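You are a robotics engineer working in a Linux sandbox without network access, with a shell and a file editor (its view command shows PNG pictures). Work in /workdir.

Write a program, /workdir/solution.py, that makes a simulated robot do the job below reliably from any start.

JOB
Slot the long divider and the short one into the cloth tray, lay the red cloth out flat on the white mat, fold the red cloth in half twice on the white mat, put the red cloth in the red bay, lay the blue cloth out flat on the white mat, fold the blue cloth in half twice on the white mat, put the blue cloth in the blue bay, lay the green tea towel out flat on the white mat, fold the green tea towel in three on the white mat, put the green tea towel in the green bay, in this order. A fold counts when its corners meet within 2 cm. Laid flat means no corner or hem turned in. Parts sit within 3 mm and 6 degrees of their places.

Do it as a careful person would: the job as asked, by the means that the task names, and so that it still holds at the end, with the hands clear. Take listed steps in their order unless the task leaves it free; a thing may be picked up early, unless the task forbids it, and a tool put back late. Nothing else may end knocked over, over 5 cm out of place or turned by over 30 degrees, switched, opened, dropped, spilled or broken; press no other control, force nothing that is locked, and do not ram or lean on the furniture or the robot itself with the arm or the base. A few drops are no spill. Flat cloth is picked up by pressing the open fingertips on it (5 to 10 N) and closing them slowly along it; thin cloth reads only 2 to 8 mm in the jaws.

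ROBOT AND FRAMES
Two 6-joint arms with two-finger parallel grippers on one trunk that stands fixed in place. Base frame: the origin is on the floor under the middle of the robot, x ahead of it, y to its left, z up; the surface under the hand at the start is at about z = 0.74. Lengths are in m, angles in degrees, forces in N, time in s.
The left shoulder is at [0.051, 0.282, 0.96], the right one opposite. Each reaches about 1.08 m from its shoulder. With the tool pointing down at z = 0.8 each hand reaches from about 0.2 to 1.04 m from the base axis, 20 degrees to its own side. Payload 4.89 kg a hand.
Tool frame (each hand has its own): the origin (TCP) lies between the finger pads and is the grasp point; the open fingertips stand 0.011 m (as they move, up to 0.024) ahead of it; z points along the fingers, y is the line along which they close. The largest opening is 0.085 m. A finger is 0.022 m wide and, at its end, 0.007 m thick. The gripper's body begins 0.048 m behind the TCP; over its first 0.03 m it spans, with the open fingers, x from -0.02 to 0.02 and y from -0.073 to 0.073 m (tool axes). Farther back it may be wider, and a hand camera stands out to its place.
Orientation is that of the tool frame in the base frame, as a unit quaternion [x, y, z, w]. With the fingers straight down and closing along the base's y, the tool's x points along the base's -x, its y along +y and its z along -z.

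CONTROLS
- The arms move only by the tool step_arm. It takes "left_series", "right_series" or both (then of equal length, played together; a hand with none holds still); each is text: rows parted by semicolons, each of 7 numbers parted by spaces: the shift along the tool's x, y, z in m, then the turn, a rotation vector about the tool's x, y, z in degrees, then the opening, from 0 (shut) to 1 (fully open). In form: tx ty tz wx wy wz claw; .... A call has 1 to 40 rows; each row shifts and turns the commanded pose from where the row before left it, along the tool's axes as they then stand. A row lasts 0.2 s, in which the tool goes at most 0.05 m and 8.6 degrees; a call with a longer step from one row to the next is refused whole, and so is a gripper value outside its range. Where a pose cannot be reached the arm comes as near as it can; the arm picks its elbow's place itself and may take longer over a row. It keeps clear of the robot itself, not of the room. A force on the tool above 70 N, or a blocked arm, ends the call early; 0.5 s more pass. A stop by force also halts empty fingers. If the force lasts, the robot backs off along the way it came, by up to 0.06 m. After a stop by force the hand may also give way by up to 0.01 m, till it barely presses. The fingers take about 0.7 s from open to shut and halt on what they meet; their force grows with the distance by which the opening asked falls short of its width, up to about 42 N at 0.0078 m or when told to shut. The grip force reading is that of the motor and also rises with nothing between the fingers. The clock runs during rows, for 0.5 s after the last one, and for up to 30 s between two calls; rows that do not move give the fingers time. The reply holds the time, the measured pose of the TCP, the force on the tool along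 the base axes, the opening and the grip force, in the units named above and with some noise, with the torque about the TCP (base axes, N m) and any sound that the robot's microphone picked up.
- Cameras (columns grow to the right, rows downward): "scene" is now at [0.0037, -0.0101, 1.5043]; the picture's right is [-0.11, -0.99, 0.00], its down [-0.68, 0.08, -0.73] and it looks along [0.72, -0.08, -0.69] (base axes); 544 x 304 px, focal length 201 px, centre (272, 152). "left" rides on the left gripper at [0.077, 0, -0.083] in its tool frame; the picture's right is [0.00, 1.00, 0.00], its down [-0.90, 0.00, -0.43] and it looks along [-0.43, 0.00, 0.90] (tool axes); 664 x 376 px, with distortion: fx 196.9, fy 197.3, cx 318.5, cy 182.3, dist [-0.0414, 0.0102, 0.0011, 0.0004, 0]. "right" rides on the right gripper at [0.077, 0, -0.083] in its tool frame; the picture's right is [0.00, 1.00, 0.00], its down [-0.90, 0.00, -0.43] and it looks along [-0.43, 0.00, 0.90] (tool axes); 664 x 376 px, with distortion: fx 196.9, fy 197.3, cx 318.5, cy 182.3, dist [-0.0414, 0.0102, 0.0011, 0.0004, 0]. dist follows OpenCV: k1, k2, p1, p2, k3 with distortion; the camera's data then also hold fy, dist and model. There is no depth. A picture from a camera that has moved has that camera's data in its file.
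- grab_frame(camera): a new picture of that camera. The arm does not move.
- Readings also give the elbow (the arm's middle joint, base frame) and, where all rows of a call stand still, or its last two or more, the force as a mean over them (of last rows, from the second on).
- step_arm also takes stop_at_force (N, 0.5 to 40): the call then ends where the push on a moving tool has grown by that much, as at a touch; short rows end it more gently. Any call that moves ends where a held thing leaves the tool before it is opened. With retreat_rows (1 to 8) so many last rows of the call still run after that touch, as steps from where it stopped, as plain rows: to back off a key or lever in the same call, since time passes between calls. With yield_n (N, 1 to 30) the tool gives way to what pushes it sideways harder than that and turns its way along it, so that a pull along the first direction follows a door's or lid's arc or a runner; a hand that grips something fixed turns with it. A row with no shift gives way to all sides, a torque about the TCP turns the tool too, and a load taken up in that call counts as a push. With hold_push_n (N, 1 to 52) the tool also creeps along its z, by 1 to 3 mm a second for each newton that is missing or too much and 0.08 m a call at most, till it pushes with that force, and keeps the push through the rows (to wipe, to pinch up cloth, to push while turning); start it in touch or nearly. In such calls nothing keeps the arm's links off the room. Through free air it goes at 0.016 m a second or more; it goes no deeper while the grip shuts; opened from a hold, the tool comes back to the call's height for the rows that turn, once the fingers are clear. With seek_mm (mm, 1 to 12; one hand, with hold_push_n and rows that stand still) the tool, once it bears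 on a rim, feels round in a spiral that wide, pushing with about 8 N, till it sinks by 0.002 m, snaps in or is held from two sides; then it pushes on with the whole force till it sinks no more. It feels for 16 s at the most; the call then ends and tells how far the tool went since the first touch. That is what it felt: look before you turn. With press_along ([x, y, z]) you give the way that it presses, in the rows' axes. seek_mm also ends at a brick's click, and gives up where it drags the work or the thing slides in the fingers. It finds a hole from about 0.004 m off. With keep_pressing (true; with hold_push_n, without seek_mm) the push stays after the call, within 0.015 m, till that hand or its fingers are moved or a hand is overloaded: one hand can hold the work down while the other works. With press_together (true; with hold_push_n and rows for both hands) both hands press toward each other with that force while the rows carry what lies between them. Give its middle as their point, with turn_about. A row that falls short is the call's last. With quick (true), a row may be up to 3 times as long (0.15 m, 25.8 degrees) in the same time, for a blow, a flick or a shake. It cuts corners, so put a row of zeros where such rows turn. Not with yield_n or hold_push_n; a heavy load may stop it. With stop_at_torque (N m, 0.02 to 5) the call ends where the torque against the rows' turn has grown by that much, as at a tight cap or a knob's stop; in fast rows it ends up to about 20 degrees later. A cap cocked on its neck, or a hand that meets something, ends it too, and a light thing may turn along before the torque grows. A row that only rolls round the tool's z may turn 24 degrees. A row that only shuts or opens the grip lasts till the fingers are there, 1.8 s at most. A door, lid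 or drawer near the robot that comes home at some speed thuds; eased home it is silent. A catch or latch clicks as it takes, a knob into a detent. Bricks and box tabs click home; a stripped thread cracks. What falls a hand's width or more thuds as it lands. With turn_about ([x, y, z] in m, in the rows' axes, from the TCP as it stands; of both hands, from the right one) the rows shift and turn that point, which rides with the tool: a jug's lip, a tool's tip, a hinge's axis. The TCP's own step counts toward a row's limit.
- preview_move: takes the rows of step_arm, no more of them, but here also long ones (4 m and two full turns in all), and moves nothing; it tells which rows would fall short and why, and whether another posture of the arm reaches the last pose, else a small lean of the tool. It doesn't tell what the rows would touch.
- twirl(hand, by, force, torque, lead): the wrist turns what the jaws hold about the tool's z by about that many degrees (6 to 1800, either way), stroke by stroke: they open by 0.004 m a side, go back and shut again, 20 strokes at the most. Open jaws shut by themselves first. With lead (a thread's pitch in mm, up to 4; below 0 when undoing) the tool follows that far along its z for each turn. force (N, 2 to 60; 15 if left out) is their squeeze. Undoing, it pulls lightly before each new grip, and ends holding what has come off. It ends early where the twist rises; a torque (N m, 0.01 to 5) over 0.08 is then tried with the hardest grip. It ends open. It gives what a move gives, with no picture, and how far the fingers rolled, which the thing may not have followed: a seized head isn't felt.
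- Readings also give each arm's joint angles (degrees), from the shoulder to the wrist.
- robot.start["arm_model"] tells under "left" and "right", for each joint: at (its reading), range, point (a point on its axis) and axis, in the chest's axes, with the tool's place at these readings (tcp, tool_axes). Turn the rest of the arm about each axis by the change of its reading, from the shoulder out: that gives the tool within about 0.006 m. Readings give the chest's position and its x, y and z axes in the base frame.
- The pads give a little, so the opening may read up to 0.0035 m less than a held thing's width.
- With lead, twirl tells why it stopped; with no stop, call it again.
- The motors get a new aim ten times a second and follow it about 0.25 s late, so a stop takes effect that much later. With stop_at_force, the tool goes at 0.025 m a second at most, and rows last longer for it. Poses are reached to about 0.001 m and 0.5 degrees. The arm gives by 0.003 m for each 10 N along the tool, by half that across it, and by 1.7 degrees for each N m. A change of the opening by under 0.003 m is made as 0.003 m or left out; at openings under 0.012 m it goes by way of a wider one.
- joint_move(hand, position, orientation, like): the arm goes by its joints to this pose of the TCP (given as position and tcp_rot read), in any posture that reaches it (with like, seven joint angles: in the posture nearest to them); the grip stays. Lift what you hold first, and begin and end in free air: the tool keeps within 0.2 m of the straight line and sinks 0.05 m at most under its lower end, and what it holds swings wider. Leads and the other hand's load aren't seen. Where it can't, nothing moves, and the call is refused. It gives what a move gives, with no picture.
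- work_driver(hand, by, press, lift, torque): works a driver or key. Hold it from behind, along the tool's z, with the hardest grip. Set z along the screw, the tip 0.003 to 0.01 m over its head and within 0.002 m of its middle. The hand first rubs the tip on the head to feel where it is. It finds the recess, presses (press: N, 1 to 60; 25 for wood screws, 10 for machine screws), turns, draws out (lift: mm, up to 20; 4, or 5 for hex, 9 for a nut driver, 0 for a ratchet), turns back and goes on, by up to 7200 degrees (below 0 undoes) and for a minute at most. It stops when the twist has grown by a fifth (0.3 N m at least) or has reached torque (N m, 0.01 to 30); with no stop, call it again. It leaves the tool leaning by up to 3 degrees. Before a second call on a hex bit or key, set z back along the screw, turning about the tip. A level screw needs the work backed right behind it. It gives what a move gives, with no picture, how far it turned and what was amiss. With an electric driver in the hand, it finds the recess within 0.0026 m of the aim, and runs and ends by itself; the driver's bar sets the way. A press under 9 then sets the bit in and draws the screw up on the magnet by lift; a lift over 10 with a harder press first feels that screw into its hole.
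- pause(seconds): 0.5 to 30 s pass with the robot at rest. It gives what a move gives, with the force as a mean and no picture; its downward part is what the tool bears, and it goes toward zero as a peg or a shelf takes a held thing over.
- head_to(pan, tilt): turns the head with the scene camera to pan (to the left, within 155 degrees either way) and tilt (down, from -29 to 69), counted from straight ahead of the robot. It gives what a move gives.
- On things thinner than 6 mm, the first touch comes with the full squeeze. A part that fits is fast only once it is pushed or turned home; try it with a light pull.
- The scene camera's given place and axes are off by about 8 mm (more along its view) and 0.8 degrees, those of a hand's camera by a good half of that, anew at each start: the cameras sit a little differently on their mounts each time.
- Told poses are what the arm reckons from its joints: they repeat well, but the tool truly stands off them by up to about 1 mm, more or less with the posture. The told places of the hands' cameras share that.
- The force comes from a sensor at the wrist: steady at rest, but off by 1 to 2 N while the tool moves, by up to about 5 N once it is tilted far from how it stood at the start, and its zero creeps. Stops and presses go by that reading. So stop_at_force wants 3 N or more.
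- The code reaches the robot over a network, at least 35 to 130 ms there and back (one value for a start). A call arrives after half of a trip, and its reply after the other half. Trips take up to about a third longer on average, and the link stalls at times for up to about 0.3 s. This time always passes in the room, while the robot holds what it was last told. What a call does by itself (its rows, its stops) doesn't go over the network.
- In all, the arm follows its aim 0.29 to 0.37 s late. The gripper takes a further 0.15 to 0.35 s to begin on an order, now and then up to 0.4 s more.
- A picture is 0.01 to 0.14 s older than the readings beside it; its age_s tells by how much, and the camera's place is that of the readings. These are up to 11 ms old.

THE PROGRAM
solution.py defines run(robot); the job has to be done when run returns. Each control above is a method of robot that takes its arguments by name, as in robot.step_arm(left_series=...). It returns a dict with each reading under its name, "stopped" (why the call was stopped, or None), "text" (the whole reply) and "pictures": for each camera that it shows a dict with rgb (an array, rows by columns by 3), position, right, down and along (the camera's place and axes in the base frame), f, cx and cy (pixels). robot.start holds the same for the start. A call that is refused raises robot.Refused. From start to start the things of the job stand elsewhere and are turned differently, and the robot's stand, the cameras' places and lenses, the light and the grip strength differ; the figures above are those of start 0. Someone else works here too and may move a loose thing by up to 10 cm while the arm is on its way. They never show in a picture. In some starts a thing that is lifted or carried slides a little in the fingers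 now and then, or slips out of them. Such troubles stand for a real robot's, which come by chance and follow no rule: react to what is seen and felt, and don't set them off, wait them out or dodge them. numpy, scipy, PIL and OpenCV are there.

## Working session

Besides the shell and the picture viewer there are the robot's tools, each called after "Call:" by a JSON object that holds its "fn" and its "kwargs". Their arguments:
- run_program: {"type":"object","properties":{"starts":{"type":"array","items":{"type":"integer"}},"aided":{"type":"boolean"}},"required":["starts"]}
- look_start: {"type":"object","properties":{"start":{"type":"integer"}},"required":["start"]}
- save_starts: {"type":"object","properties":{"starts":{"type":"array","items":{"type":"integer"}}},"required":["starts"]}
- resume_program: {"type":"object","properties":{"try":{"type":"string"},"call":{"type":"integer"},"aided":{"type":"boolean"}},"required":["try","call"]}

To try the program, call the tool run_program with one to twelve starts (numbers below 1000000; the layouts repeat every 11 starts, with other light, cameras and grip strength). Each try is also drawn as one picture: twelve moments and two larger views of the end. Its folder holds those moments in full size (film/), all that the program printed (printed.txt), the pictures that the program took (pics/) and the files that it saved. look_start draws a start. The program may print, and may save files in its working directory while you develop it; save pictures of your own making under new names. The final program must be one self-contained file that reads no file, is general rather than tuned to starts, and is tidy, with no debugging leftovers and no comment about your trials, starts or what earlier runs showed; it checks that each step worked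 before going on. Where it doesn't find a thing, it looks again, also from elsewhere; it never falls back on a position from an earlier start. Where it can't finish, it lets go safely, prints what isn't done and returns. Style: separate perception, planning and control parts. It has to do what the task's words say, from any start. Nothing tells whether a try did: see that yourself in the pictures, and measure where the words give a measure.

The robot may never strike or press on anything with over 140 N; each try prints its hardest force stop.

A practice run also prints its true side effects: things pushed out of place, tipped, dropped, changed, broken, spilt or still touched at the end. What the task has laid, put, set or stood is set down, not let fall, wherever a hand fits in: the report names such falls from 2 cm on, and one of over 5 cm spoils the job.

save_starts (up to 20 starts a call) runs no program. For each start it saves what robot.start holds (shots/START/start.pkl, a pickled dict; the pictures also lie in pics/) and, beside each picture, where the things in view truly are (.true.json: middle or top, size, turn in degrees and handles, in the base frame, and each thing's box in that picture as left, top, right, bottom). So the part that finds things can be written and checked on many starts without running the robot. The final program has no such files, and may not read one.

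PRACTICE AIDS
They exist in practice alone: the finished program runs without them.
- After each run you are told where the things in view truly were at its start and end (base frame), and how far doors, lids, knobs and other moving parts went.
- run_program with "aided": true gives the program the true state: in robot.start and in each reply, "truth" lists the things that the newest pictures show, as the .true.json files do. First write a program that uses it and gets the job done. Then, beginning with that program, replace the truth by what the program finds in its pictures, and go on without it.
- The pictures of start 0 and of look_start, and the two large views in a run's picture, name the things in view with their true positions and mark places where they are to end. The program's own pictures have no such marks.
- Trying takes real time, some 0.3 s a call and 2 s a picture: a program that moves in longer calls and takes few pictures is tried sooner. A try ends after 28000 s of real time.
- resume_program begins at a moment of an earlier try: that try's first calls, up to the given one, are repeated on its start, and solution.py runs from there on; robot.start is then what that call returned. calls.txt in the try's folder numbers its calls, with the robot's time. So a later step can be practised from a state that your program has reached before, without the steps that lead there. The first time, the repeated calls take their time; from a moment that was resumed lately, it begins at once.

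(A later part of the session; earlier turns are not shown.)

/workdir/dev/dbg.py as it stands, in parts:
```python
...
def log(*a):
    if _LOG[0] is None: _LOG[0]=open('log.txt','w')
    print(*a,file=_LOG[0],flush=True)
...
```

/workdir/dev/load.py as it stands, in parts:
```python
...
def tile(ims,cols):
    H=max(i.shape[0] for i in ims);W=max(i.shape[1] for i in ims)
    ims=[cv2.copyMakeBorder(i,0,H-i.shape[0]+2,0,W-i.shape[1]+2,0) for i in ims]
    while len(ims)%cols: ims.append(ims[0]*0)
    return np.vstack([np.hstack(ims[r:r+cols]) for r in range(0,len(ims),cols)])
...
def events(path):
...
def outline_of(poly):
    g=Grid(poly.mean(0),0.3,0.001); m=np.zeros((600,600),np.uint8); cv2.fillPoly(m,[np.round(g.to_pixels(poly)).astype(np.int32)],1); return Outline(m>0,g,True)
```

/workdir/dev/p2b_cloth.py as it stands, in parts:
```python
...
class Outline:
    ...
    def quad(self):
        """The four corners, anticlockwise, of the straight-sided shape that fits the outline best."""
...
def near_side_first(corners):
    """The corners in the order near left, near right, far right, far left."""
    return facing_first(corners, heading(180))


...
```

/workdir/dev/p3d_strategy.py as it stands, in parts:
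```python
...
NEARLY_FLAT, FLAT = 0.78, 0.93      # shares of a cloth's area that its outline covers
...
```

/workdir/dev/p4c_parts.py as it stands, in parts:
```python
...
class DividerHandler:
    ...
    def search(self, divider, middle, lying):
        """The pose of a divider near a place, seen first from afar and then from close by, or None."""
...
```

```bash
cd /workdir; sed -n 612,800p runs/053_start208/log.txt | grep -E "^  |grab" | cut -c1-170 | head -90
```

```text
  SCOOP 2 [2.3, 2.3] ok
[503] grab_frame left 1s t=1094.0  
[504] grab_frame right 1s t=1094.0  
  DRIFT [[-4, -5], [-5, -7]] true 
  FOLLOW [[-4, -6], [-5, -6]]
[508] grab_frame left 1s t=1101.9  
[509] grab_frame right 1s t=1101.9  
  VIEW blue None 0.26 at [16, 35] box [126, 125] n 13 79  T3178
  PRESENT 0 (0.0,)
  PLAN slide ['right'] -169 [605, -45]
[516] grab_frame left 1s t=1123.2  
[517] grab_frame right 1s t=1123.2  
  VIEW blue None 0.25 at [-128, 34] box [126, 122] n 11 90  T3242
  PRESENTED [[-21, 95], [-21, -29], [100, -29], [101, 95]]
[520] grab_frame right 1s t=1129.6  
[522] grab_frame right 1s t=1133.2  
  PLAN edge {'r': (10, -15)} end {'r': (array([ 0.643, -0.499,  0.782]), 33, -28)}
  SCOOP 4 [4.0] ok
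[532] grab_frame right 1s t=1164.0  
  BAY blue False at [-1, 1] box [139, 133] 2 area 1.14  tray err None
[535] grab_frame right 1s t=1166.5  
  BAY blue False at [-1, 1] box [138, 133] 2 area 1.14  tray err None
  SETBACK the blue cloth did not come to lie folded in its bay
[543] grab_frame left 1s t=1184.1  
[544] grab_frame right 1s t=1184.1  
[546] grab_frame left 1s t=1187.1  
[547] grab_frame right 1s t=1187.1  
[549] grab_frame left 1s t=1190.1  
[550] grab_frame right 1s t=1190.1  
[552] grab_frame left 1s t=1193.9  
[553] grab_frame right 1s t=1193.9  
[555] grab_frame left 1s t=1197.3  
[556] grab_frame right 1s t=1197.3  
[559] grab_frame right 1s t=1204.3  
  BAY blue True at [-1, -6] box [137, 136] 4 area 1.17  tray err None
  SETBACK the blue cloth was not found
[567] grab_frame left 1s t=1221.8  
[568] grab_frame right 1s t=1221.8  
[570] grab_frame left 1s t=1224.8  
[571] grab_frame right 1s t=1224.8  
[573] grab_frame left 1s t=1227.8  
[574] grab_frame right 1s t=1227.8  
[576] grab_frame left 1s t=1231.6  
[577] grab_frame right 1s t=1231.6  
[579] grab_frame left 1s t=1235.1  
[580] grab_frame right 1s t=1235.1  
[583] grab_frame right 1s t=1242.0  
  BAY blue False at [0, -12] box [140, 136] 6 area 1.17  tray err None
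  SETBACK the blue cloth was not found
[591] grab_frame left 1s t=1258.8  
[592] grab_frame right 1s t=1258.8  
[594] grab_frame left 1s t=1261.8  
[595] grab_frame right 1s t=1261.8  
[597] grab_frame left 1s t=1264.9  
[598] grab_frame right 1s t=1264.9  
[600] grab_frame left 1s t=1268.8  
[601] grab_frame right 1s t=1268.8  
[603] grab_frame left 1s t=1272.2  
[604] grab_frame right 1s t=1272.2  
[607] grab_frame right 1s t=1279.2  
  BAY blue False at [0, -16] box [145, 137] 6 area 1.18  tray err None
  SETBACK the blue cloth was not found
[615] grab_frame left 1s t=1296.8  
[616] grab_frame right 1s t=1296.8  
[618] grab_frame left 1s t=1299.9  
[619] grab_frame right 1s t=1299.9  
[621] grab_frame left 1s t=1302.9  
[622] grab_frame right 1s t=1302.9  
[624] grab_frame left 1s t=1306.8  
[625] grab_frame right 1s t=1306.8  
[627] grab_frame left 1s t=1310.3  
[628] grab_frame right 1s t=1310.3  
[631] grab_frame right 1s t=1317.3  
  BAY blue False at [0, -16] box [145, 137] 6 area 1.18  tray err None
  SETBACK the blue cloth was not found
[641] grab_frame left 1s t=1344.5  
[642] grab_frame right 1s t=1344.5  
  VIEW blue None 0.23 at [25, -33] box [164, 109] n 63 6  T3658
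  PLAN lift c 0.89 d-90 s95 cost 0.41 span 0 pitch [0] {} stale 0 [] 0.2s
    pinch corner {'r': 7.6} 
[651] grab_frame left 1s t=1372.3  
[652] grab_frame right 1s t=1372.3  
  VIEW blue None 0.38 at [2, -52] box [206, 139] n 56 62  T3736
  PLAN lift h 0.42 d0 s29 cost 0.11 span 179 pitch [0, 0] {} stale 0 [] 0.2s
    pinch hem {'r': 5.9, 'l': 3.2} 
    stretch [179, 194, 225] {'l': 3.2, 'r': 5.6}
```

```bash
cd /workdir; sed -n 655,795p runs/053_start208/log.txt | grep -vE "grab" | grep -E "^\[(53[6-9]|54[01]|56[0-5]|58[4-9]|63[2-9])\]" | cut -c1-150; python3 - <<'E'
exec(open('/workdir/dev/load.py').read())
ims=[cv2.imread(f'/workdir/runs/053_start208/d{n:04d}.png') for n in(509,517,532,559,583,607)]
ims=[cv2.resize(i[90:-90,90:-90],None,fx=1.7,fy=1.7) for i in ims]
cv2.imwrite('/workdir/v/a.png',tile(ims,3))
E
grep -h "  BAY" runs/05[23]_start*/log.txt | awk '{print $2,$3,$5,$6,$8,$9,$12}' | sort | tr '\n' ';'
```

```text
[536] step_arm  1s t=1167.6 l:[0.479 0.359 1.019] o=0.0851 F=[-0.5, -0.2, -0.1]  
[537] step_arm  2s t=1169.6 r:[ 0.689 -0.529  0.844] o=0.0432 F=[-0.5, 0.0, 0.8]  
[538] step_arm  5s t=1173.2 r:[ 0.689 -0.531  0.779] o=0.0428 F=[-0.1, -0.3, 2.5] stopped in row 3 (right hand): the force on the tool changed by as m
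[539] step_arm  9s t=1176.8 r:[ 0.69  -0.531  0.782] o=0.0 F=[0.2, 0.1, 0.3]  
[540] step_arm  4s t=1179.0 r:[ 0.677 -0.506  0.836] o=0.0432 F=[0.0, 0.4, 0.0]  
[541] step_arm  3s t=1180.9 r:[ 0.665 -0.483  0.889] o=0.0511 F=[-0.3, -0.3, 0.1]  
[560] step_arm  1s t=1205.5 l:[0.48 0.36 1.02] o=0.0851 F=[-0.3, -0.3, 0.5]  
[561] step_arm  2s t=1207.4 r:[ 0.69  -0.53   0.845] o=0.0428 F=[0.0, 0.2, 0.8]  
[562] step_arm  7s t=1211.1 r:[ 0.69  -0.531  0.778] o=0.0428 F=[-0.1, -0.4, 2.2] stopped in row 3 (right hand): the force on the tool changed by as m
[563] step_arm  10s t=1214.7 r:[ 0.69  -0.531  0.781] o=0.0 F=[-0.2, -0.2, 0.3]  
[564] step_arm  5s t=1216.9 r:[ 0.677 -0.507  0.835] o=0.0425 F=[0.2, -0.3, 0.7]  
[565] step_arm  1s t=1218.6 r:[ 0.664 -0.482  0.888] o=0.0511 F=[-0.3, 0.1, -0.2]  
[584] step_arm  1s t=1243.2 l:[0.48  0.36  1.021] o=0.0851 F=[-0.1, -0.5, -0.3]  
[585] step_arm  2s t=1245.1 r:[ 0.69  -0.53   0.845] o=0.0432 F=[-0.8, 0.5, 1.0]  
[586] step_arm  6s t=1248.7 r:[ 0.69  -0.531  0.78 ] o=0.0432 F=[-0.2, -0.6, 1.9] stopped in row 3 (right hand): the force on the tool changed by as m
[587] step_arm  8s t=1251.7 r:[ 0.69  -0.531  0.782] o=0.0 F=[-0.1, -0.1, 0.3]  
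[588] step_arm  5s t=1253.8 r:[ 0.677 -0.506  0.836] o=0.0432 F=[0.0, -0.4, 0.3]  
[589] step_arm  2s t=1255.6 r:[ 0.664 -0.482  0.889] o=0.0511 F=[-0.2, -0.7, -0.2]  
[632] step_arm  1s t=1318.4 l:[0.48  0.361 1.02 ] o=0.0851 F=[-0.4, 0.4, -0.2]  
[633] step_arm  2s t=1320.3 r:[ 0.689 -0.53   0.843] o=0.0425 F=[0.2, 0.1, 0.7]  
[634] step_arm  5s t=1324.0 r:[ 0.69  -0.531  0.779] o=0.0425 F=[0.2, -0.2, 2.7] stopped in row 3 (right hand): the force on the tool changed by as mu
[635] step_arm  14s t=1327.6 r:[ 0.689 -0.531  0.782] o=0.0016 F=[-0.1, 0.1, -0.1]  
[636] step_arm  30s t=1336.4 r:[ 0.741 -0.079  0.822] o=0.0016 F=[0.1, 0.4, 0.9]  
[637] step_arm  3s t=1337.3 r:[ 0.741 -0.079  0.799] o=0.0016 F=[-0.1, 0.1, 1.1]  
[638] step_arm  5s t=1339.7 r:[ 0.729 -0.055  0.852] o=0.0425 F=[0.0, -0.1, 0.3]  
[639] step_arm  1s t=1341.4 r:[ 0.717 -0.03   0.906] o=0.0511 F=[0.0, -0.1, 0.5]  
blue False [-1, 1] [138, 133] 1.14;blue False [-1, 1] [139, 133] 1.14;blue False [0, -12] [140, 136] 1.17;blue False [0, -16] [145, 137] 1.18;blue False [0, -16] [145, 137] 1.18;blue True [-1, -6] [137, 136] 1.17;blue True [-1, 3] [131, 126] 1.06;blue True [-1, 3] [131, 131] 1.11;blue True [-4, -1] [132, 129] 1.09;blue True [-4, 0] [131, 129] 1.10;blue True [-5, 4] [128, 125] 1.04;blue True [0, -1] [132, 128] 1.09;blue True [0, 1] [130, 130] 1.09;blue True [0, 1] [131, 129] 1.09;blue True [0, 1] [132, 129] 1.08;blue True [0, 2] [131, 130] 1.11;blue True [0, 3] [131, 128] 1.08;blue True [1, 0] [132, 126] 1.07;blue True [1, 3] [129, 127] 1.07;blue True [1, 3] [135, 128] 1.07;blue True [1, 4] [129, 126] 1.06;blue True [2, 0] [133, 131] 1.13;blue True [2, 2] [130, 128] 1.06;blue True [2, 2] [130, 129] 1.08;blue True [2, 2] [131, 127] 1.08;blue True [3, 2] [127, 126] 1.04;blue True [3, 3] [131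, 126] 1.07;green True [0, -1] [257, 122] 1.07;green True [0, -4] [258, 123] 1.07;green True [1, -3] [259, 118] 1.04;green True [1, -4] [262, 119] 1.06;green True [1, 2] [256, 117] 1.03;green True [2, -2] [259, 123] 1.07;green True [2, -4] [258, 122] 1.07;green True [3, -2] [257, 115] 1.01;green True [3, -5] [256, 127] 1.07;green True [4, 0] [260, 121] 1.07;green True [5, -5] [257, 115] 0.98;green True [5, 6] [261, 121] 1.04;green True [6, -4] [256, 118] 1.04;green True [6, -4] [263, 122] 1.08;green True [6, -5] [255, 116] 1.02;green True [7, -2] [256, 120] 1.05;red True [-1, 1] [128, 123] 1.03;red True [-1, 5] [132, 126] 1.08;red True [-4, 0] [133, 124] 1.06;red True [-4, 2] [131, 125] 1.06;red True [0, -1] [130, 128] 1.07;red True [0, 3] [132, 127] 1.08;red True [0, 4] [130, 124] 1.05;red True [0, 4] [130, 129] 1.07;red True [1, 1] [131, 129] 1.08;red True [1, 2] [131, 124] 1.05;red True [1, 2] [132, 130] 1.09;red True [1, 3] [131, 124] 1.06;red True [1, 3] [133, 127] 1.08;red True [2, 1] [128, 124] 1.03;red True [2, 2] [131, 125] 1.06;red True [2, 2] [132, 127] 1.07;red True [2, 5] [129, 126] 1.05;red True [3, 1] [131, 128] 1.06;red True [3, 4] [132, 124] 1.06;red True [4, 11] [131, 124] 1.03;red True [7, 5] [132, 123] 1.05;
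```

View /workdir/v/a.png

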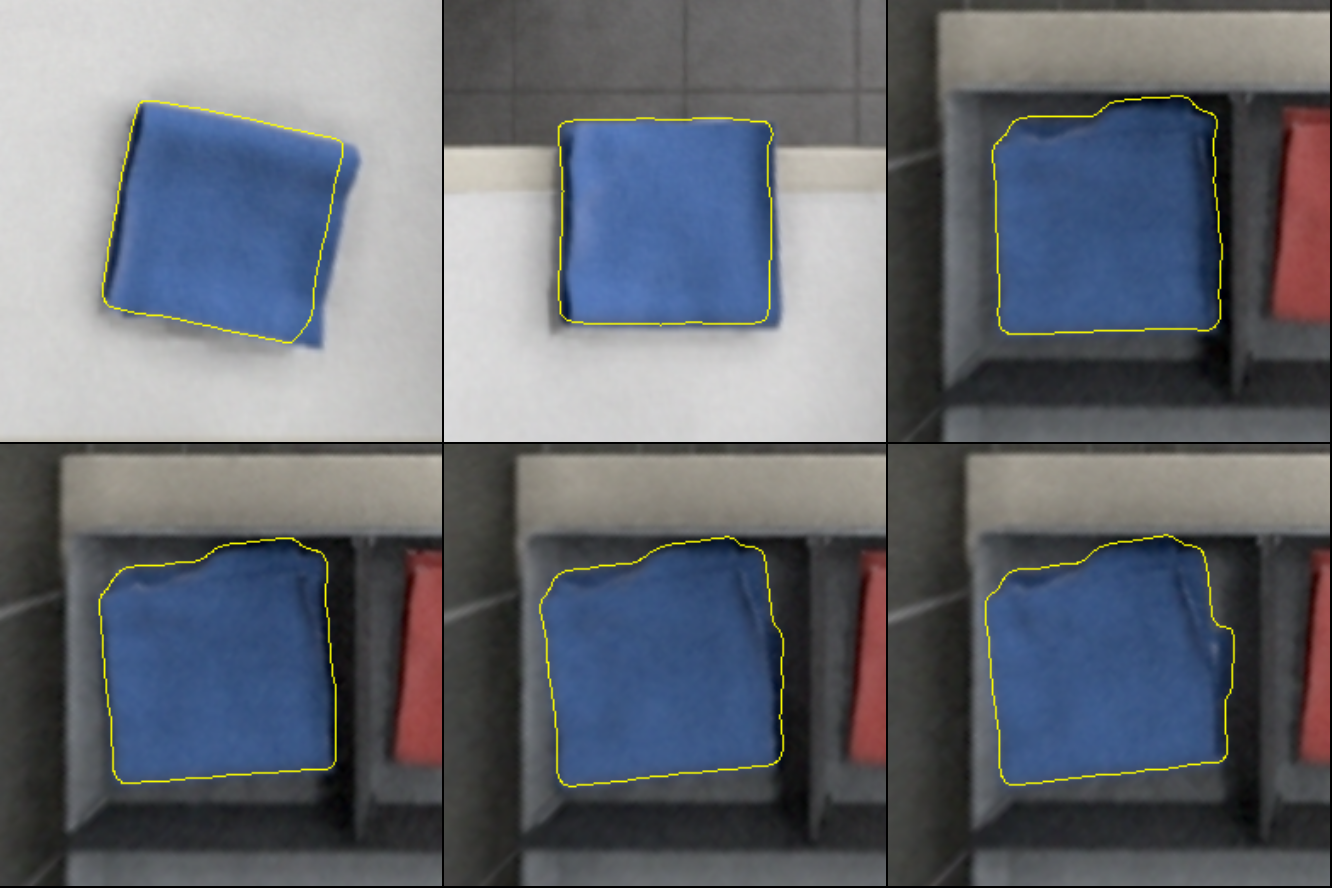

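```bash
cd /workdir; cat > /tmp/t82.py <<'E'
import re,glob,numpy as np
F={196:(8,10),197:(14,12),200:(9,5),201:(13,),202:(14,8),203:(7,22),205:(9,7),206:(19,17),207:(18,6),208:(16,25),209:(11,16)}
rows=[]
for path in sorted(glob.glob('/workdir/runs/05[23]_start*')+glob.glob('/workdir/runs/048_start*')):
    L=[l for l in open(path+'/log.txt') if l.startswith('  ')]; s=int(path.split('start')[1])
    for ci,col in enumerate(('red','blue')):
        ends=[i for i,l in enumerate(L) if l.startswith('  BAY '+col+' True') ]
        if not ends: continue
        e=ends[-1]; b=max(i for i in range(e) if L[i].startswith('  FLAT '+col)) if any(l.startswith('  FLAT '+col) for l in L[:e]) else 0
        seg=L[b:e+3]; P={}; last=None; V=None
        for l in seg:
            if l.startswith('  VIEW'): V=l
            if l.startswith('  PRESENTED [['): last=(np.array(eval(l[12:])),V)
            m=re.match(r'  SCOOP (\d) (\[.*\]) ok',l)
            if m: P[int(m[1])]=(last[0],eval(m[2]),last[1])
        if len(P)<3: continue
        r=re.findall(r'RES bay \w+ \d+ max2 (\d+) max3 (\d+)',''.join(seg)); r4=re.findall(r'RES L4 \w+ \d+ max2 (\d+) max3 (\d+)',''.join(seg))
        res=int(r[-1][0]) if r else F[s][ci]
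        w=lambda c:[round(np.linalg.norm(c[0]-c[1])),round(np.linalg.norm(c[2]-c[3]))]
        n=lambda v:re.search(r' n (\d+)',v)[1]
        rows.append((res,f"{path[14:17]}_{s}{col[0]} 3D {r and r[-1][1]} mat {r4 and r4[0]} | f1 w{w(P[1][0])} n{n(P[1][2])} {P[1][1]} | f2 w{w(P[2][0])} n{n(P[2][2])} {P[2][1]} | st w{w(P[4][0])} n{n(P[4][2])} {P[4][1]}"))
for r,t in sorted(rows): print(r,t)
E
python3 /tmp/t82.py
```

```text
Traceback (most recent call last):
  File "/tmp/t82.py", line 15, in <module>
    if m: P[int(m[1])]=(last[0],eval(m[2]),last[1])
                        ~~~~^^^
TypeError: 'NoneType' object is not subscriptable
```

```bash
cd /workdir; sed -i 's/if m: P\[/if m and last: P[/' /tmp/t82.py; python3 /tmp/t82.py
```

```text
5 053_200b 3D [] mat [] | f1 w[243, 244] n23 [1.5, 2.0] | f2 w[120, 124] n20 [2.4, 2.4] | st w[128, 124] n15 [4.1]
6 053_207b 3D [] mat [] | f1 w[241, 246] n21 [1.7, 1.7] | f2 w[118, 125] n12 [2.3, 2.3] | st w[127, 126] n11 [4.0]
7 053_203r 3D [] mat [] | f1 w[237, 245] n23 [2.1, 1.8] | f2 w[116, 121] n16 [2.4, 2.4] | st w[121, 127] n12 [3.8]
7 053_205b 3D [] mat [] | f1 w[245, 251] n21 [1.9, 1.9] | f2 w[120, 123] n12 [2.7, 3.4] | st w[123, 126] n14 [4.6]
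8 053_196r 3D [] mat [] | f1 w[238, 247] n23 [1.5, 1.5] | f2 w[120, 120] n18 [2.5, 2.5] | st w[124, 122] n16 [4.0]
8 053_202b 3D [] mat [] | f1 w[224, 244] n30 [1.4, 1.4] | f2 w[118, 124] n21 [2.5, 2.5] | st w[127, 125] n11 [4.0]
9 052_141r 3D 14 mat ('8', '13') | f1 w[243, 245] n26 [1.5, 1.5] | f2 w[120, 122] n14 [2.5, 2.5] | st w[122, 125] n14 [4.0]
9 053_200r 3D [] mat [] | f1 w[241, 241] n26 [1.5, 1.5] | f2 w[120, 121] n17 [2.4, 2.4] | st w[124, 124] n14 [4.1]
9 053_205r 3D [] mat [] | f1 w[240, 245] n23 [1.5, 1.9] | f2 w[119, 123] n12 [2.7, 2.7] | st w[123, 123] n14 [4.6]
10 053_196b 3D [] mat [] | f1 w[240, 243] n22 [1.5, 1.5] | f2 w[121, 124] n11 [2.5, 2.5] | st w[121, 127] n21 [4.0]
11 052_142b 3D 18 mat ('8', '16') | f1 w[236, 246] n22 [1.6, 2.1] | f2 w[118, 123] n16 [2.3, 3.1] | st w[125, 127] n10 [3.9]
11 052_152b 3D 11 mat ('9', '10') | f1 w[241, 245] n23 [1.5, 2.0] | f2 w[119, 125] n21 [2.9, 2.9] | st w[125, 126] n12 [4.4]
11 053_209r 3D [] mat [] | f1 w[233, 242] n18 [1.9, 1.5] | f2 w[114, 119] n16 [2.5, 2.5] | st w[121, 126] n15 [4.3]
12 052_136b 3D 16 mat ('8', '14') | f1 w[231, 247] n24 [1.5, 1.5] | f2 w[118, 125] n15 [2.3, 2.3] | st w[125, 127] n14 [4.2]
12 052_137b 3D 13 mat ('13', '14') | f1 w[236, 243] n15 [2.1, 1.6] | f2 w[116, 123] n24 [2.3, 2.3] | st w[120, 128] n16 [3.9]
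12 052_145b 3D 22 mat ('12', '21') | f1 w[242, 247] n22 [1.7, 2.0] | f2 w[122, 123] n11 [2.3, 2.9] | st w[126, 128] n17 [4.1]
12 053_197b 3D [] mat [] | f1 w[243, 244] n20 [2.1, 2.1] | f2 w[121, 118] n12 [2.7, 2.7] | st w[127, 122] n13 [4.5]
13 052_140r 3D 14 mat ('11', '12') | f1 w[240, 242] n22 [1.5, 1.5] | f2 w[118, 120] n17 [2.4, 2.4] | st w[123, 124] n13 [4.1]
14 052_132r 3D 16 mat ('9', '12') | f1 w[241, 244] n22 [2.0, 2.0] | f2 w[119, 117] n16 [2.8, 3.2] | st w[125, 124] n13 [4.0]
14 052_135b 3D 16 mat ('9', '12') | f1 w[238, 244] n22 [2.0, 2.0] | f2 w[121, 118] n16 [3.2, 2.8] | st w[127, 127] n12 [4.4]
14 052_136r 3D 18 mat ('14', '14') | f1 w[236, 243] n27 [1.5, 1.5] | f2 w[124, 108] n34 [2.3, 2.3] | st w[115, 125] n17 [4.2]
14 052_141b 3D 14 mat ('16', '16') | f1 w[235, 237] n26 [2.1, 1.5] | f2 w[118, 122] n14 [2.5, 2.5] | st w[125, 125] n14 [4.0]
14 053_197r 3D [] mat [] | f1 w[240, 242] n24 [1.5, 1.5] | f2 w[120, 112] n20 [2.7, 3.3] | st w[121, 122] n13 [3.9]
14 053_202r 3D [] mat [] | f1 w[241, 242] n15 [1.4, 1.4] | f2 w[123, 114] n19 [2.5, 2.5] | st w[124, 125] n17 [4.0]
15 052_139b 3D 16 mat ('13', '14') | f1 w[239, 245] n17 [1.6, 2.0] | f2 w[118, 124] n15 [2.4, 2.4] | st w[125, 127] n14 [4.0]
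16 052_134r 3D 17 mat ('11', '13') | f1 w[246, 246] n24 [1.5, 1.5] | f2 w[123, 120] n15 [2.5, 2.5] | st w[127, 125] n16 [4.0]
16 052_145r 3D 16 mat ('13', '14') | f1 w[245, 237] n33 [1.7, 1.7] | f2 w[117, 122] n19 [2.3, 2.3] | st w[125, 123] n15 [4.1]
16 053_208r 3D [] mat [] | f1 w[244, 241] n24 [1.6, 1.6] | f2 w[119, 119] n13 [2.3, 2.3] | st w[126, 124] n12 [4.0]
16 053_209b 3D [] mat [] | f1 w[242, 245] n28 [1.5, 1.9] | f2 w[118, 124] n21 [3.1, 3.7] | st w[119, 127] n21 [4.3]
17 052_137r 3D 20 mat ('16', '20') | f1 w[237, 244] n16 [2.3, 2.1] | f2 w[118, 109] n21 [2.3, 2.3] | st w[125, 125] n12 [3.9]
17 053_206b 3D [] mat [] | f1 w[227, 251] n24 [1.9, 1.7] | f2 w[122, 123] n15 [2.9, 3.1] | st w[123, 127] n10 [4.8]
18 052_152r 3D 21 mat ('22', '24') | f1 w[239, 245] n27 [2.0, 2.0] | f2 w[117, 119] n18 [2.4, 2.9] | st w[125, 125] n23 [5.5]
18 053_207r 3D [] mat [] | f1 w[239, 243] n24 [1.7, 2.0] | f2 w[119, 120] n19 [2.3, 2.6] | st w[118, 126] n18 [3.6]
19 053_206r 3D [] mat [] | f1 w[244, 247] n24 [1.7, 1.7] | f2 w[119, 120] n15 [3.1, 2.9] | st w[120, 127] n14 [4.1]
20 052_132b 3D 22 mat ('13', '15') | f1 w[245, 234] n20 [1.6, 2.0] | f2 w[120, 118] n16 [3.2, 3.2] | st w[121, 124] n14 [4.8]
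21 052_134b 3D 24 mat ('21', '22') | f1 w[238, 244] n28 [1.5, 1.5] | f2 w[122, 125] n14 [2.5, 2.8] | st w[126, 124] n16 [4.0]
21 052_142r 3D 24 mat ('17', '19') | f1 w[243, 245] n18 [1.6, 2.1] | f2 w[119, 117] n18 [3.1, 2.3] | st w[126, 126] n21 [3.9]
22 053_203b 3D [] mat [] | f1 w[239, 249] n32 [1.8, 1.8] | f2 w[118, 112] n17 [2.4, 2.4] | st w[127, 128] n12 [4.6]
25 053_208b 3D [] mat [] | f1 w[217, 251] n41 [1.6, 1.6] | f2 w[107, 113] n26 [2.3, 4.0] | st w[112, 125] n22 [4.3]
26 052_139r 3D 28 mat ('27', '28') | f1 w[243, 248] n27 [1.6, 2.4] | f2 w[113, 121] n15 [2.4, 3.2] | st w[123, 126] n16 [4.4]
30 052_140b 3D 32 mat ('31', '32') | f1 w[236, 246] n27 [2.0, 1.5] | f2 w[117, 122] n18 [2.4, 2.8] | st w[122, 127] n15 [4.3]
38 052_135r 3D 39 mat ('19', '30') | f1 w[235, 244] n23 [2.0, 2.0] | f2 w[114, 122] n23 [2.8, 2.4] | st w[126, 127] n14 [4.8]
```

```bash
cd /workdir; cat dev/p0_head.py dev/p1_geom.py; grep -h "SETBACK a fold" -B14 runs/053_start20[569]/log.txt | grep -E "^  " | cut -c1-150
```

```text
"""Slots two dividers into a tray, then spreads, folds and stows three cloths with a two-armed robot.

The file has five parts: geometry, perception, planning, control and the job itself.
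Lengths are in metres and angles in degrees, in the robot's base frame.
"""
import itertools
from dataclasses import dataclass, replace

import cv2
import numpy as np
from scipy import ndimage, optimize
from scipy.spatial.transform import Rotation

SIDES = ("left", "right")
UP = np.array([0.0, 0.0, 1.0])
MAX_OPENING = 0.085
CAMERA_PLACE = np.array([0.077, 0.0, -0.083])       # a hand's camera in its tool frame


class Setback(Exception):
    """A step did not work; it may be tried again."""


class Impasse(Setback):
    """A step cannot be done, and trying again would only do harm."""


# ======================================================================================
# Geometry
# ======================================================================================

def other_side(side):
    return SIDES[side == "left"]


def unit(v):
    v = np.asarray(v, float)
    return v / (np.linalg.norm(v, axis=-1, keepdims=True) + 1e-12)


def length(v):
    return float(np.linalg.norm(v))


def at_height(xy, z):
    return np.array([xy[0], xy[1], z], float)


def heading(angle):
    """The level unit vector at this angle from the base's x axis."""
    return np.array([np.cos(np.radians(angle)), np.sin(np.radians(angle)), 0.0])


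def bearing(v):
    return float(np.degrees(np.arctan2(v[1], v[0])))


def wrap(angle, period=360.0):
    return (angle + period / 2) % period - period / 2


def left_of(v):
    """A plane vector turned by a quarter turn anticlockwise."""
    return np.array([-v[1], v[0]])


def turn(axis, angle):
    return Rotation.from_rotvec(unit(axis) * angle, degrees=True).as_matrix()


def tool_down(yaw=0.0, pitch=0.0, roll=0.0):
    """Fingers down with the camera behind them as seen along yaw; pitch swings the fingers ahead, roll to the left."""
    return Rotation.from_euler("ZYX", [yaw, -pitch, roll], degrees=True).as_matrix() @ np.diag([-1.0, 1.0, -1.0])


def finger_reach(claw):
    """How far the fingertips stand ahead of the TCP at this opening."""
    return np.sqrt(0.057 ** 2 - (claw * MAX_OPENING / 2 - 0.006) ** 2) - 0.0325


def touch_height(R, claw=0.4):
    """How high the TCP stands over a surface when the fingertips touch it."""
    return finger_reach(claw) * abs(R[2, 2]) + 0.009 * abs(R[2, 0]) + 0.006 * abs(R[2, 1])


@dataclass
class Pose:
    p: np.ndarray
    R: np.ndarray

    def __matmul__(self, other):
        if isinstance(other, Pose):
            return Pose(self.p + self.R @ other.p, self.R @ other.R)
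        return np.asarray(other, float) @ self.R.T + self.p

    def inverse(self):
        return Pose(-self.R.T @ self.p, self.R.T)

    def shifted(self, shift):
        return Pose(self.p + shift, self.R)

    def raised(self, height):
        return self.shifted(height * UP)

    def backed(self, distance):
        return self.shifted(-distance * self.R[:, 2])

    def angle_to(self, other):
        return float(np.degrees(np.arccos(np.clip((np.trace(self.R.T @ other.R) - 1) / 2, -1, 1))))

    def towards(self, other, share):
        spin = Rotation.from_matrix(self.R.T @ other.R).as_rotvec()
        return Pose(self.p + share * (other.p - self.p), self.R @ Rotation.from_rotvec(share * spin).as_matrix())


@dataclass
class Posture:
    """How an arm stands: the reach it has to spare, its wrist angles and a hull of balls round its links."""
    slack: float
    wrist_pitch: float
    wrist_bend: float
    wrist_roll: float
    balls: np.ndarray
    radii: np.ndarray


class ArmModel:
    """Closed-form posture of a six-joint arm with three parallel middle axes, elbow up."""

    HAND_BALLS = np.array([[0, 0, -0.25, 0.048], [0, 0, -0.20, 0.045], [0, 0, -0.15, 0.045], [0, 0, -0.10, 0.042],
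                           [0.075, 0, -0.10, 0.03], [0, 0.035, -0.055, 0.025], [0, -0.035, -0.055, 0.025],
                           [-0.028, 0, -0.105, 0.024], [0, 0, -0.01, 0.02]])

    def __init__(self, model, chest):
        points, axes = np.array(model["point"]) + chest, np.array(model["axis"])
        across = unit(axes[1])

        def in_plane(v):
            return length(v - across * (v @ across))

        self.base = points[0]
        self.upper = in_plane(points[3] - points[1])
        self.fore = in_plane(points[4] - points[3])
        self.offset = float((points[5] - self.base) @ across)
        self.wrist = abs(float((points[6] - points[5]) @ axes[5]))
        self.hand = abs(float((np.array(model["tcp"]) + chest - points[5]) @ axes[6]))

    def posture(self, pose):
        axis = pose.R[:, 2]
        centre = pose.p - self.hand * axis
        out = (centre - self.base)[:2]
        swing = np.arctan2(out[1], out[0]) - np.arcsin(np.clip(self.offset / max(length(out), 1e-6), -1, 1))
        ahead = np.array([np.cos(swing), np.sin(swing), 0.0])
        across = np.array([-ahead[1], ahead[0], 0.0])
        link = np.cross(axis, across)
        bend = float(np.degrees(np.arcsin(min(1.0, length(link)))))
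        link = unit(link)
        knuckle = centre - self.wrist * link
        forearm_end = knuckle - self.offset * across
        r, z = (forearm_end - self.base) @ ahead, forearm_end[2] - self.base[2]
        span = np.hypot(r, z)
        lift = np.arctan2(z, r) + np.arccos(
            np.clip((self.upper ** 2 + span ** 2 - self.fore ** 2) / (2 * self.upper * span), -1, 1))
        elbow = self.base + self.upper * (np.cos(lift) * ahead + np.sin(lift) * UP)
        forearm = forearm_end - elbow
        pitch = np.degrees(np.arctan2(-forearm[2], forearm @ ahead) + np.arctan2(link[2], link @ ahead)) + 90
        roll = np.degrees(np.arctan2(np.cross(link, pose.R[:, 0]) @ axis, -link @ pose.R[:, 0]))
        balls = np.vstack([np.linspace(self.base, elbow, 5) + self.offset * across,
                           np.linspace(elbow, forearm_end, 6), knuckle, pose @ self.HAND_BALLS[:, :3]])
        radii = np.r_[[0.075] * 4, 0.088, 0.075, [0.05] * 4, 0.068, 0.06, self.HAND_BALLS[:, 3]]
        slack = min(self.upper + self.fore - span, span - 0.22)
        return Posture(float(slack), float(pitch), bend, float(roll), balls, radii)


def gap_between(a, b):
    """The free distance between two arms' postures."""
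    apart = np.linalg.norm(a.balls[:, None] - b.balls[None], axis=2)
    return float((apart - a.radii[:, None] - b.radii[None]).min())

  VIEW blue None 0.96 at [-63, 3] box [249, 240] n 25 -90  T3188
  PLAN slide ['right'] -2 [674, -75]
  VIEW blue None 0.96 at [-63, 3] box [250, 241] n 26 90  T3209
  PRESENTED None
  SETBACK a fold of the blue cloth went amiss
  SCOOP 1 [1.9, 1.9] ok
  DRIFT [[1, 1], [-1, 3]] true 
  FOLLOW [[1, 2], [-1, 2]]
  VIEW blue None 0.49 at [0, 10] box [247, 125] n 21 -90  T3636
  SETBACK a fold of the blue cloth went amiss
  VIEW blue None 0.95 at [-65, 5] box [245, 243] n 18 90  T3133
  PLAN slide ['right'] 2 [671, -75]
  VIEW blue None 0.95 at [-65, 5] box [245, 244] n 18 90  T3157
  PRESENTED None
  SETBACK a fold of the blue cloth went amiss
```

```bash
cd /workdir; grep -h "SETBACK a fold" -B75 -A25 runs/053_start20[59]/log.txt | grep -E "^  " | cut -c1-130; python3 - <<'E'
exec(open('/workdir/dev/load.py').read())
import re
ims=[]
for s in(205,209):
    E=events(f'/workdir/runs/053_start{s}'); L=open(f'/workdir/runs/053_start{s}/log.txt').read().split('SETBACK a fold')[0]; n=int(re.findall(r'^\[(\d+)\]',L,re.M)[-1])
    V=[e for e in E if e['ev']=='view' and e['n']<=n][-6:]
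    for v in V:
        o=outline_of(v['points']); print(s,v['n'],np.round((near_side_first(o.quad())-[0.572,-0.08])*1000).astype(int).tolist())
    ims+=[cv2.imread(f"/workdir/runs/053_start{s}/d{v['n']:04d}.png") for v in V[::2]+V[-1:]]
cv2.imwrite('/workdir/v/a.png',tile([i[40:-40,40:-40] for i in ims],4))
E
```

```text
  VIEW blue None 0.93 at [-69, 5] box [248, 238] n 50 -2  T2969
  PRESENTED [[-21, 123], [-18, -111], [217, -99], [225, 112]]
  PLAN edge {'l': (13, -32), 'r': (20, -1)} end {'l': (array([0.852, 0.032, 0.779]), 36, -122), 'r': (array([ 0.85 , -0.178,  0.77
  SCOOP 1 [1.9, 1.5] ok
  VIEW blue None 0.98 at [1, -1] box [251, 243] n 13 0  T3082
  FLAT blue 15 []
  PRESENT -90 (0.0, 0.0)
  PLAN slide ['right'] -90 [674, -76]
  VIEW blue None 0.96 at [-64, 0] box [250, 238] n 28 -86  T3117
  PLAN slide ['right'] -5 [674, -78]
  VIEW blue None 0.95 at [-63, 1] box [250, 240] n 29 -88  T3141
  PLAN slide ['right'] -4 [674, -77]
  VIEW blue None 0.95 at [-63, 2] box [250, 240] n 27 -89  T3163
  PLAN slide ['right'] -2 [674, -76]
  VIEW blue None 0.96 at [-63, 3] box [249, 240] n 25 -90  T3188
  PLAN slide ['right'] -2 [674, -75]
  VIEW blue None 0.96 at [-63, 3] box [250, 241] n 26 90  T3209
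  PRESENTED None
  SETBACK a fold of the blue cloth went amiss
  VIEW blue None 0.96 at [-63, 3] box [249, 240] n 24 -90  T3213
  PLAN over -90 [('c', 150, 14), ('c', 6, 12)] 0.0s
  PRESENT -90 (0.004,)
  PLAN slide ['right'] -91 [673, -75]
  VIEW blue None 0.96 at [-66, 2] box [253, 239] n 23 1  T3246
  PRESENTED [[-23, 121], [-20, -117], [232, -109], [220, 122]]
  PLAN edge {'l': (13, -31), 'r': (20, 0)} end {'l': (array([0.85 , 0.034, 0.779]), 36, -121), 'r': (array([ 0.847, -0.18 ,  0.777
  SCOOP 1 [1.9, 1.9] ok
  VIEW blue None 0.95 at [-65, 2] box [248, 244] n 25 90  T2974
  PRESENTED [[-19, 119], [-22, -117], [222, -121], [220, 127]]
  VIEW blue None 0.94 at [-64, 2] box [248, 241] n 24 90  T2981
  PLAN slide ['right'] 0 [736, -78]
  VIEW blue None 0.98 at [-9, 2] box [249, 245] n 20 90  T3007
  PRESENT 0 (0.003, 0.0)
  PLAN slide ['right'] 180 [671, -78]
  VIEW blue None 0.93 at [-65, 5] box [243, 242] n 23 87  T3060
  PLAN slide ['right'] 4 [671, -76]
  VIEW blue None 0.94 at [-65, 5] box [243, 241] n 21 89  T3087
  PLAN slide ['right'] 3 [671, -75]
  VIEW blue None 0.94 at [-65, 5] box [244, 241] n 18 90  T3113
  PLAN slide ['right'] 2 [671, -75]
  VIEW blue None 0.95 at [-65, 5] box [245, 243] n 18 90  T3133
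  PLAN slide ['right'] 2 [671, -75]
  VIEW blue None 0.95 at [-65, 5] box [245, 244] n 18 90  T3157
  PRESENTED None
  SETBACK a fold of the blue cloth went amiss
  VIEW blue None 0.95 at [-65, 5] box [245, 243] n 17 90  T3161
  PLAN shift 2 [] 0.0s
  PLAN slide ['right'] 2 [740, -80]
  VIEW blue None 0.97 at [-4, -1] box [249, 246] n 18 2  T3185
  PLAN over -179 [('h', 2, 9)] 0.0s
  PRESENT -179 (0.004,)
  PLAN slide ['right'] -1 [669, -80]
205 459 [[48, 121], [46, -121], [293, -117], [293, 119]]
205 467 [[-17, 116], [-5, -128], [228, -112], [213, 133]]
205 475 [[-12, 121], [-10, -124], [228, -114], [214, 131]]
205 483 [[-13, 125], [-11, -121], [226, -116], [217, 129]]
205 491 [[-12, 127], [-12, -119], [225, -117], [217, 129]]
205 499 [[-12, 126], [-13, -118], [225, -117], [217, 129]]
209 483 [[40, 122], [38, -118], [278, -121], [280, 127]]
209 491 [[-12, 130], [-13, -111], [207, -120], [229, 118]]
209 499 [[-13, 129], [-13, -113], [210, -118], [228, 121]]
209 507 [[-14, 128], [-15, -115], [212, -115], [227, 124]]
209 515 [[-15, 127], [-15, -116], [213, -116], [227, 124]]
209 523 [[-14, 127], [-15, -117], [213, -115], [228, 124]]
```

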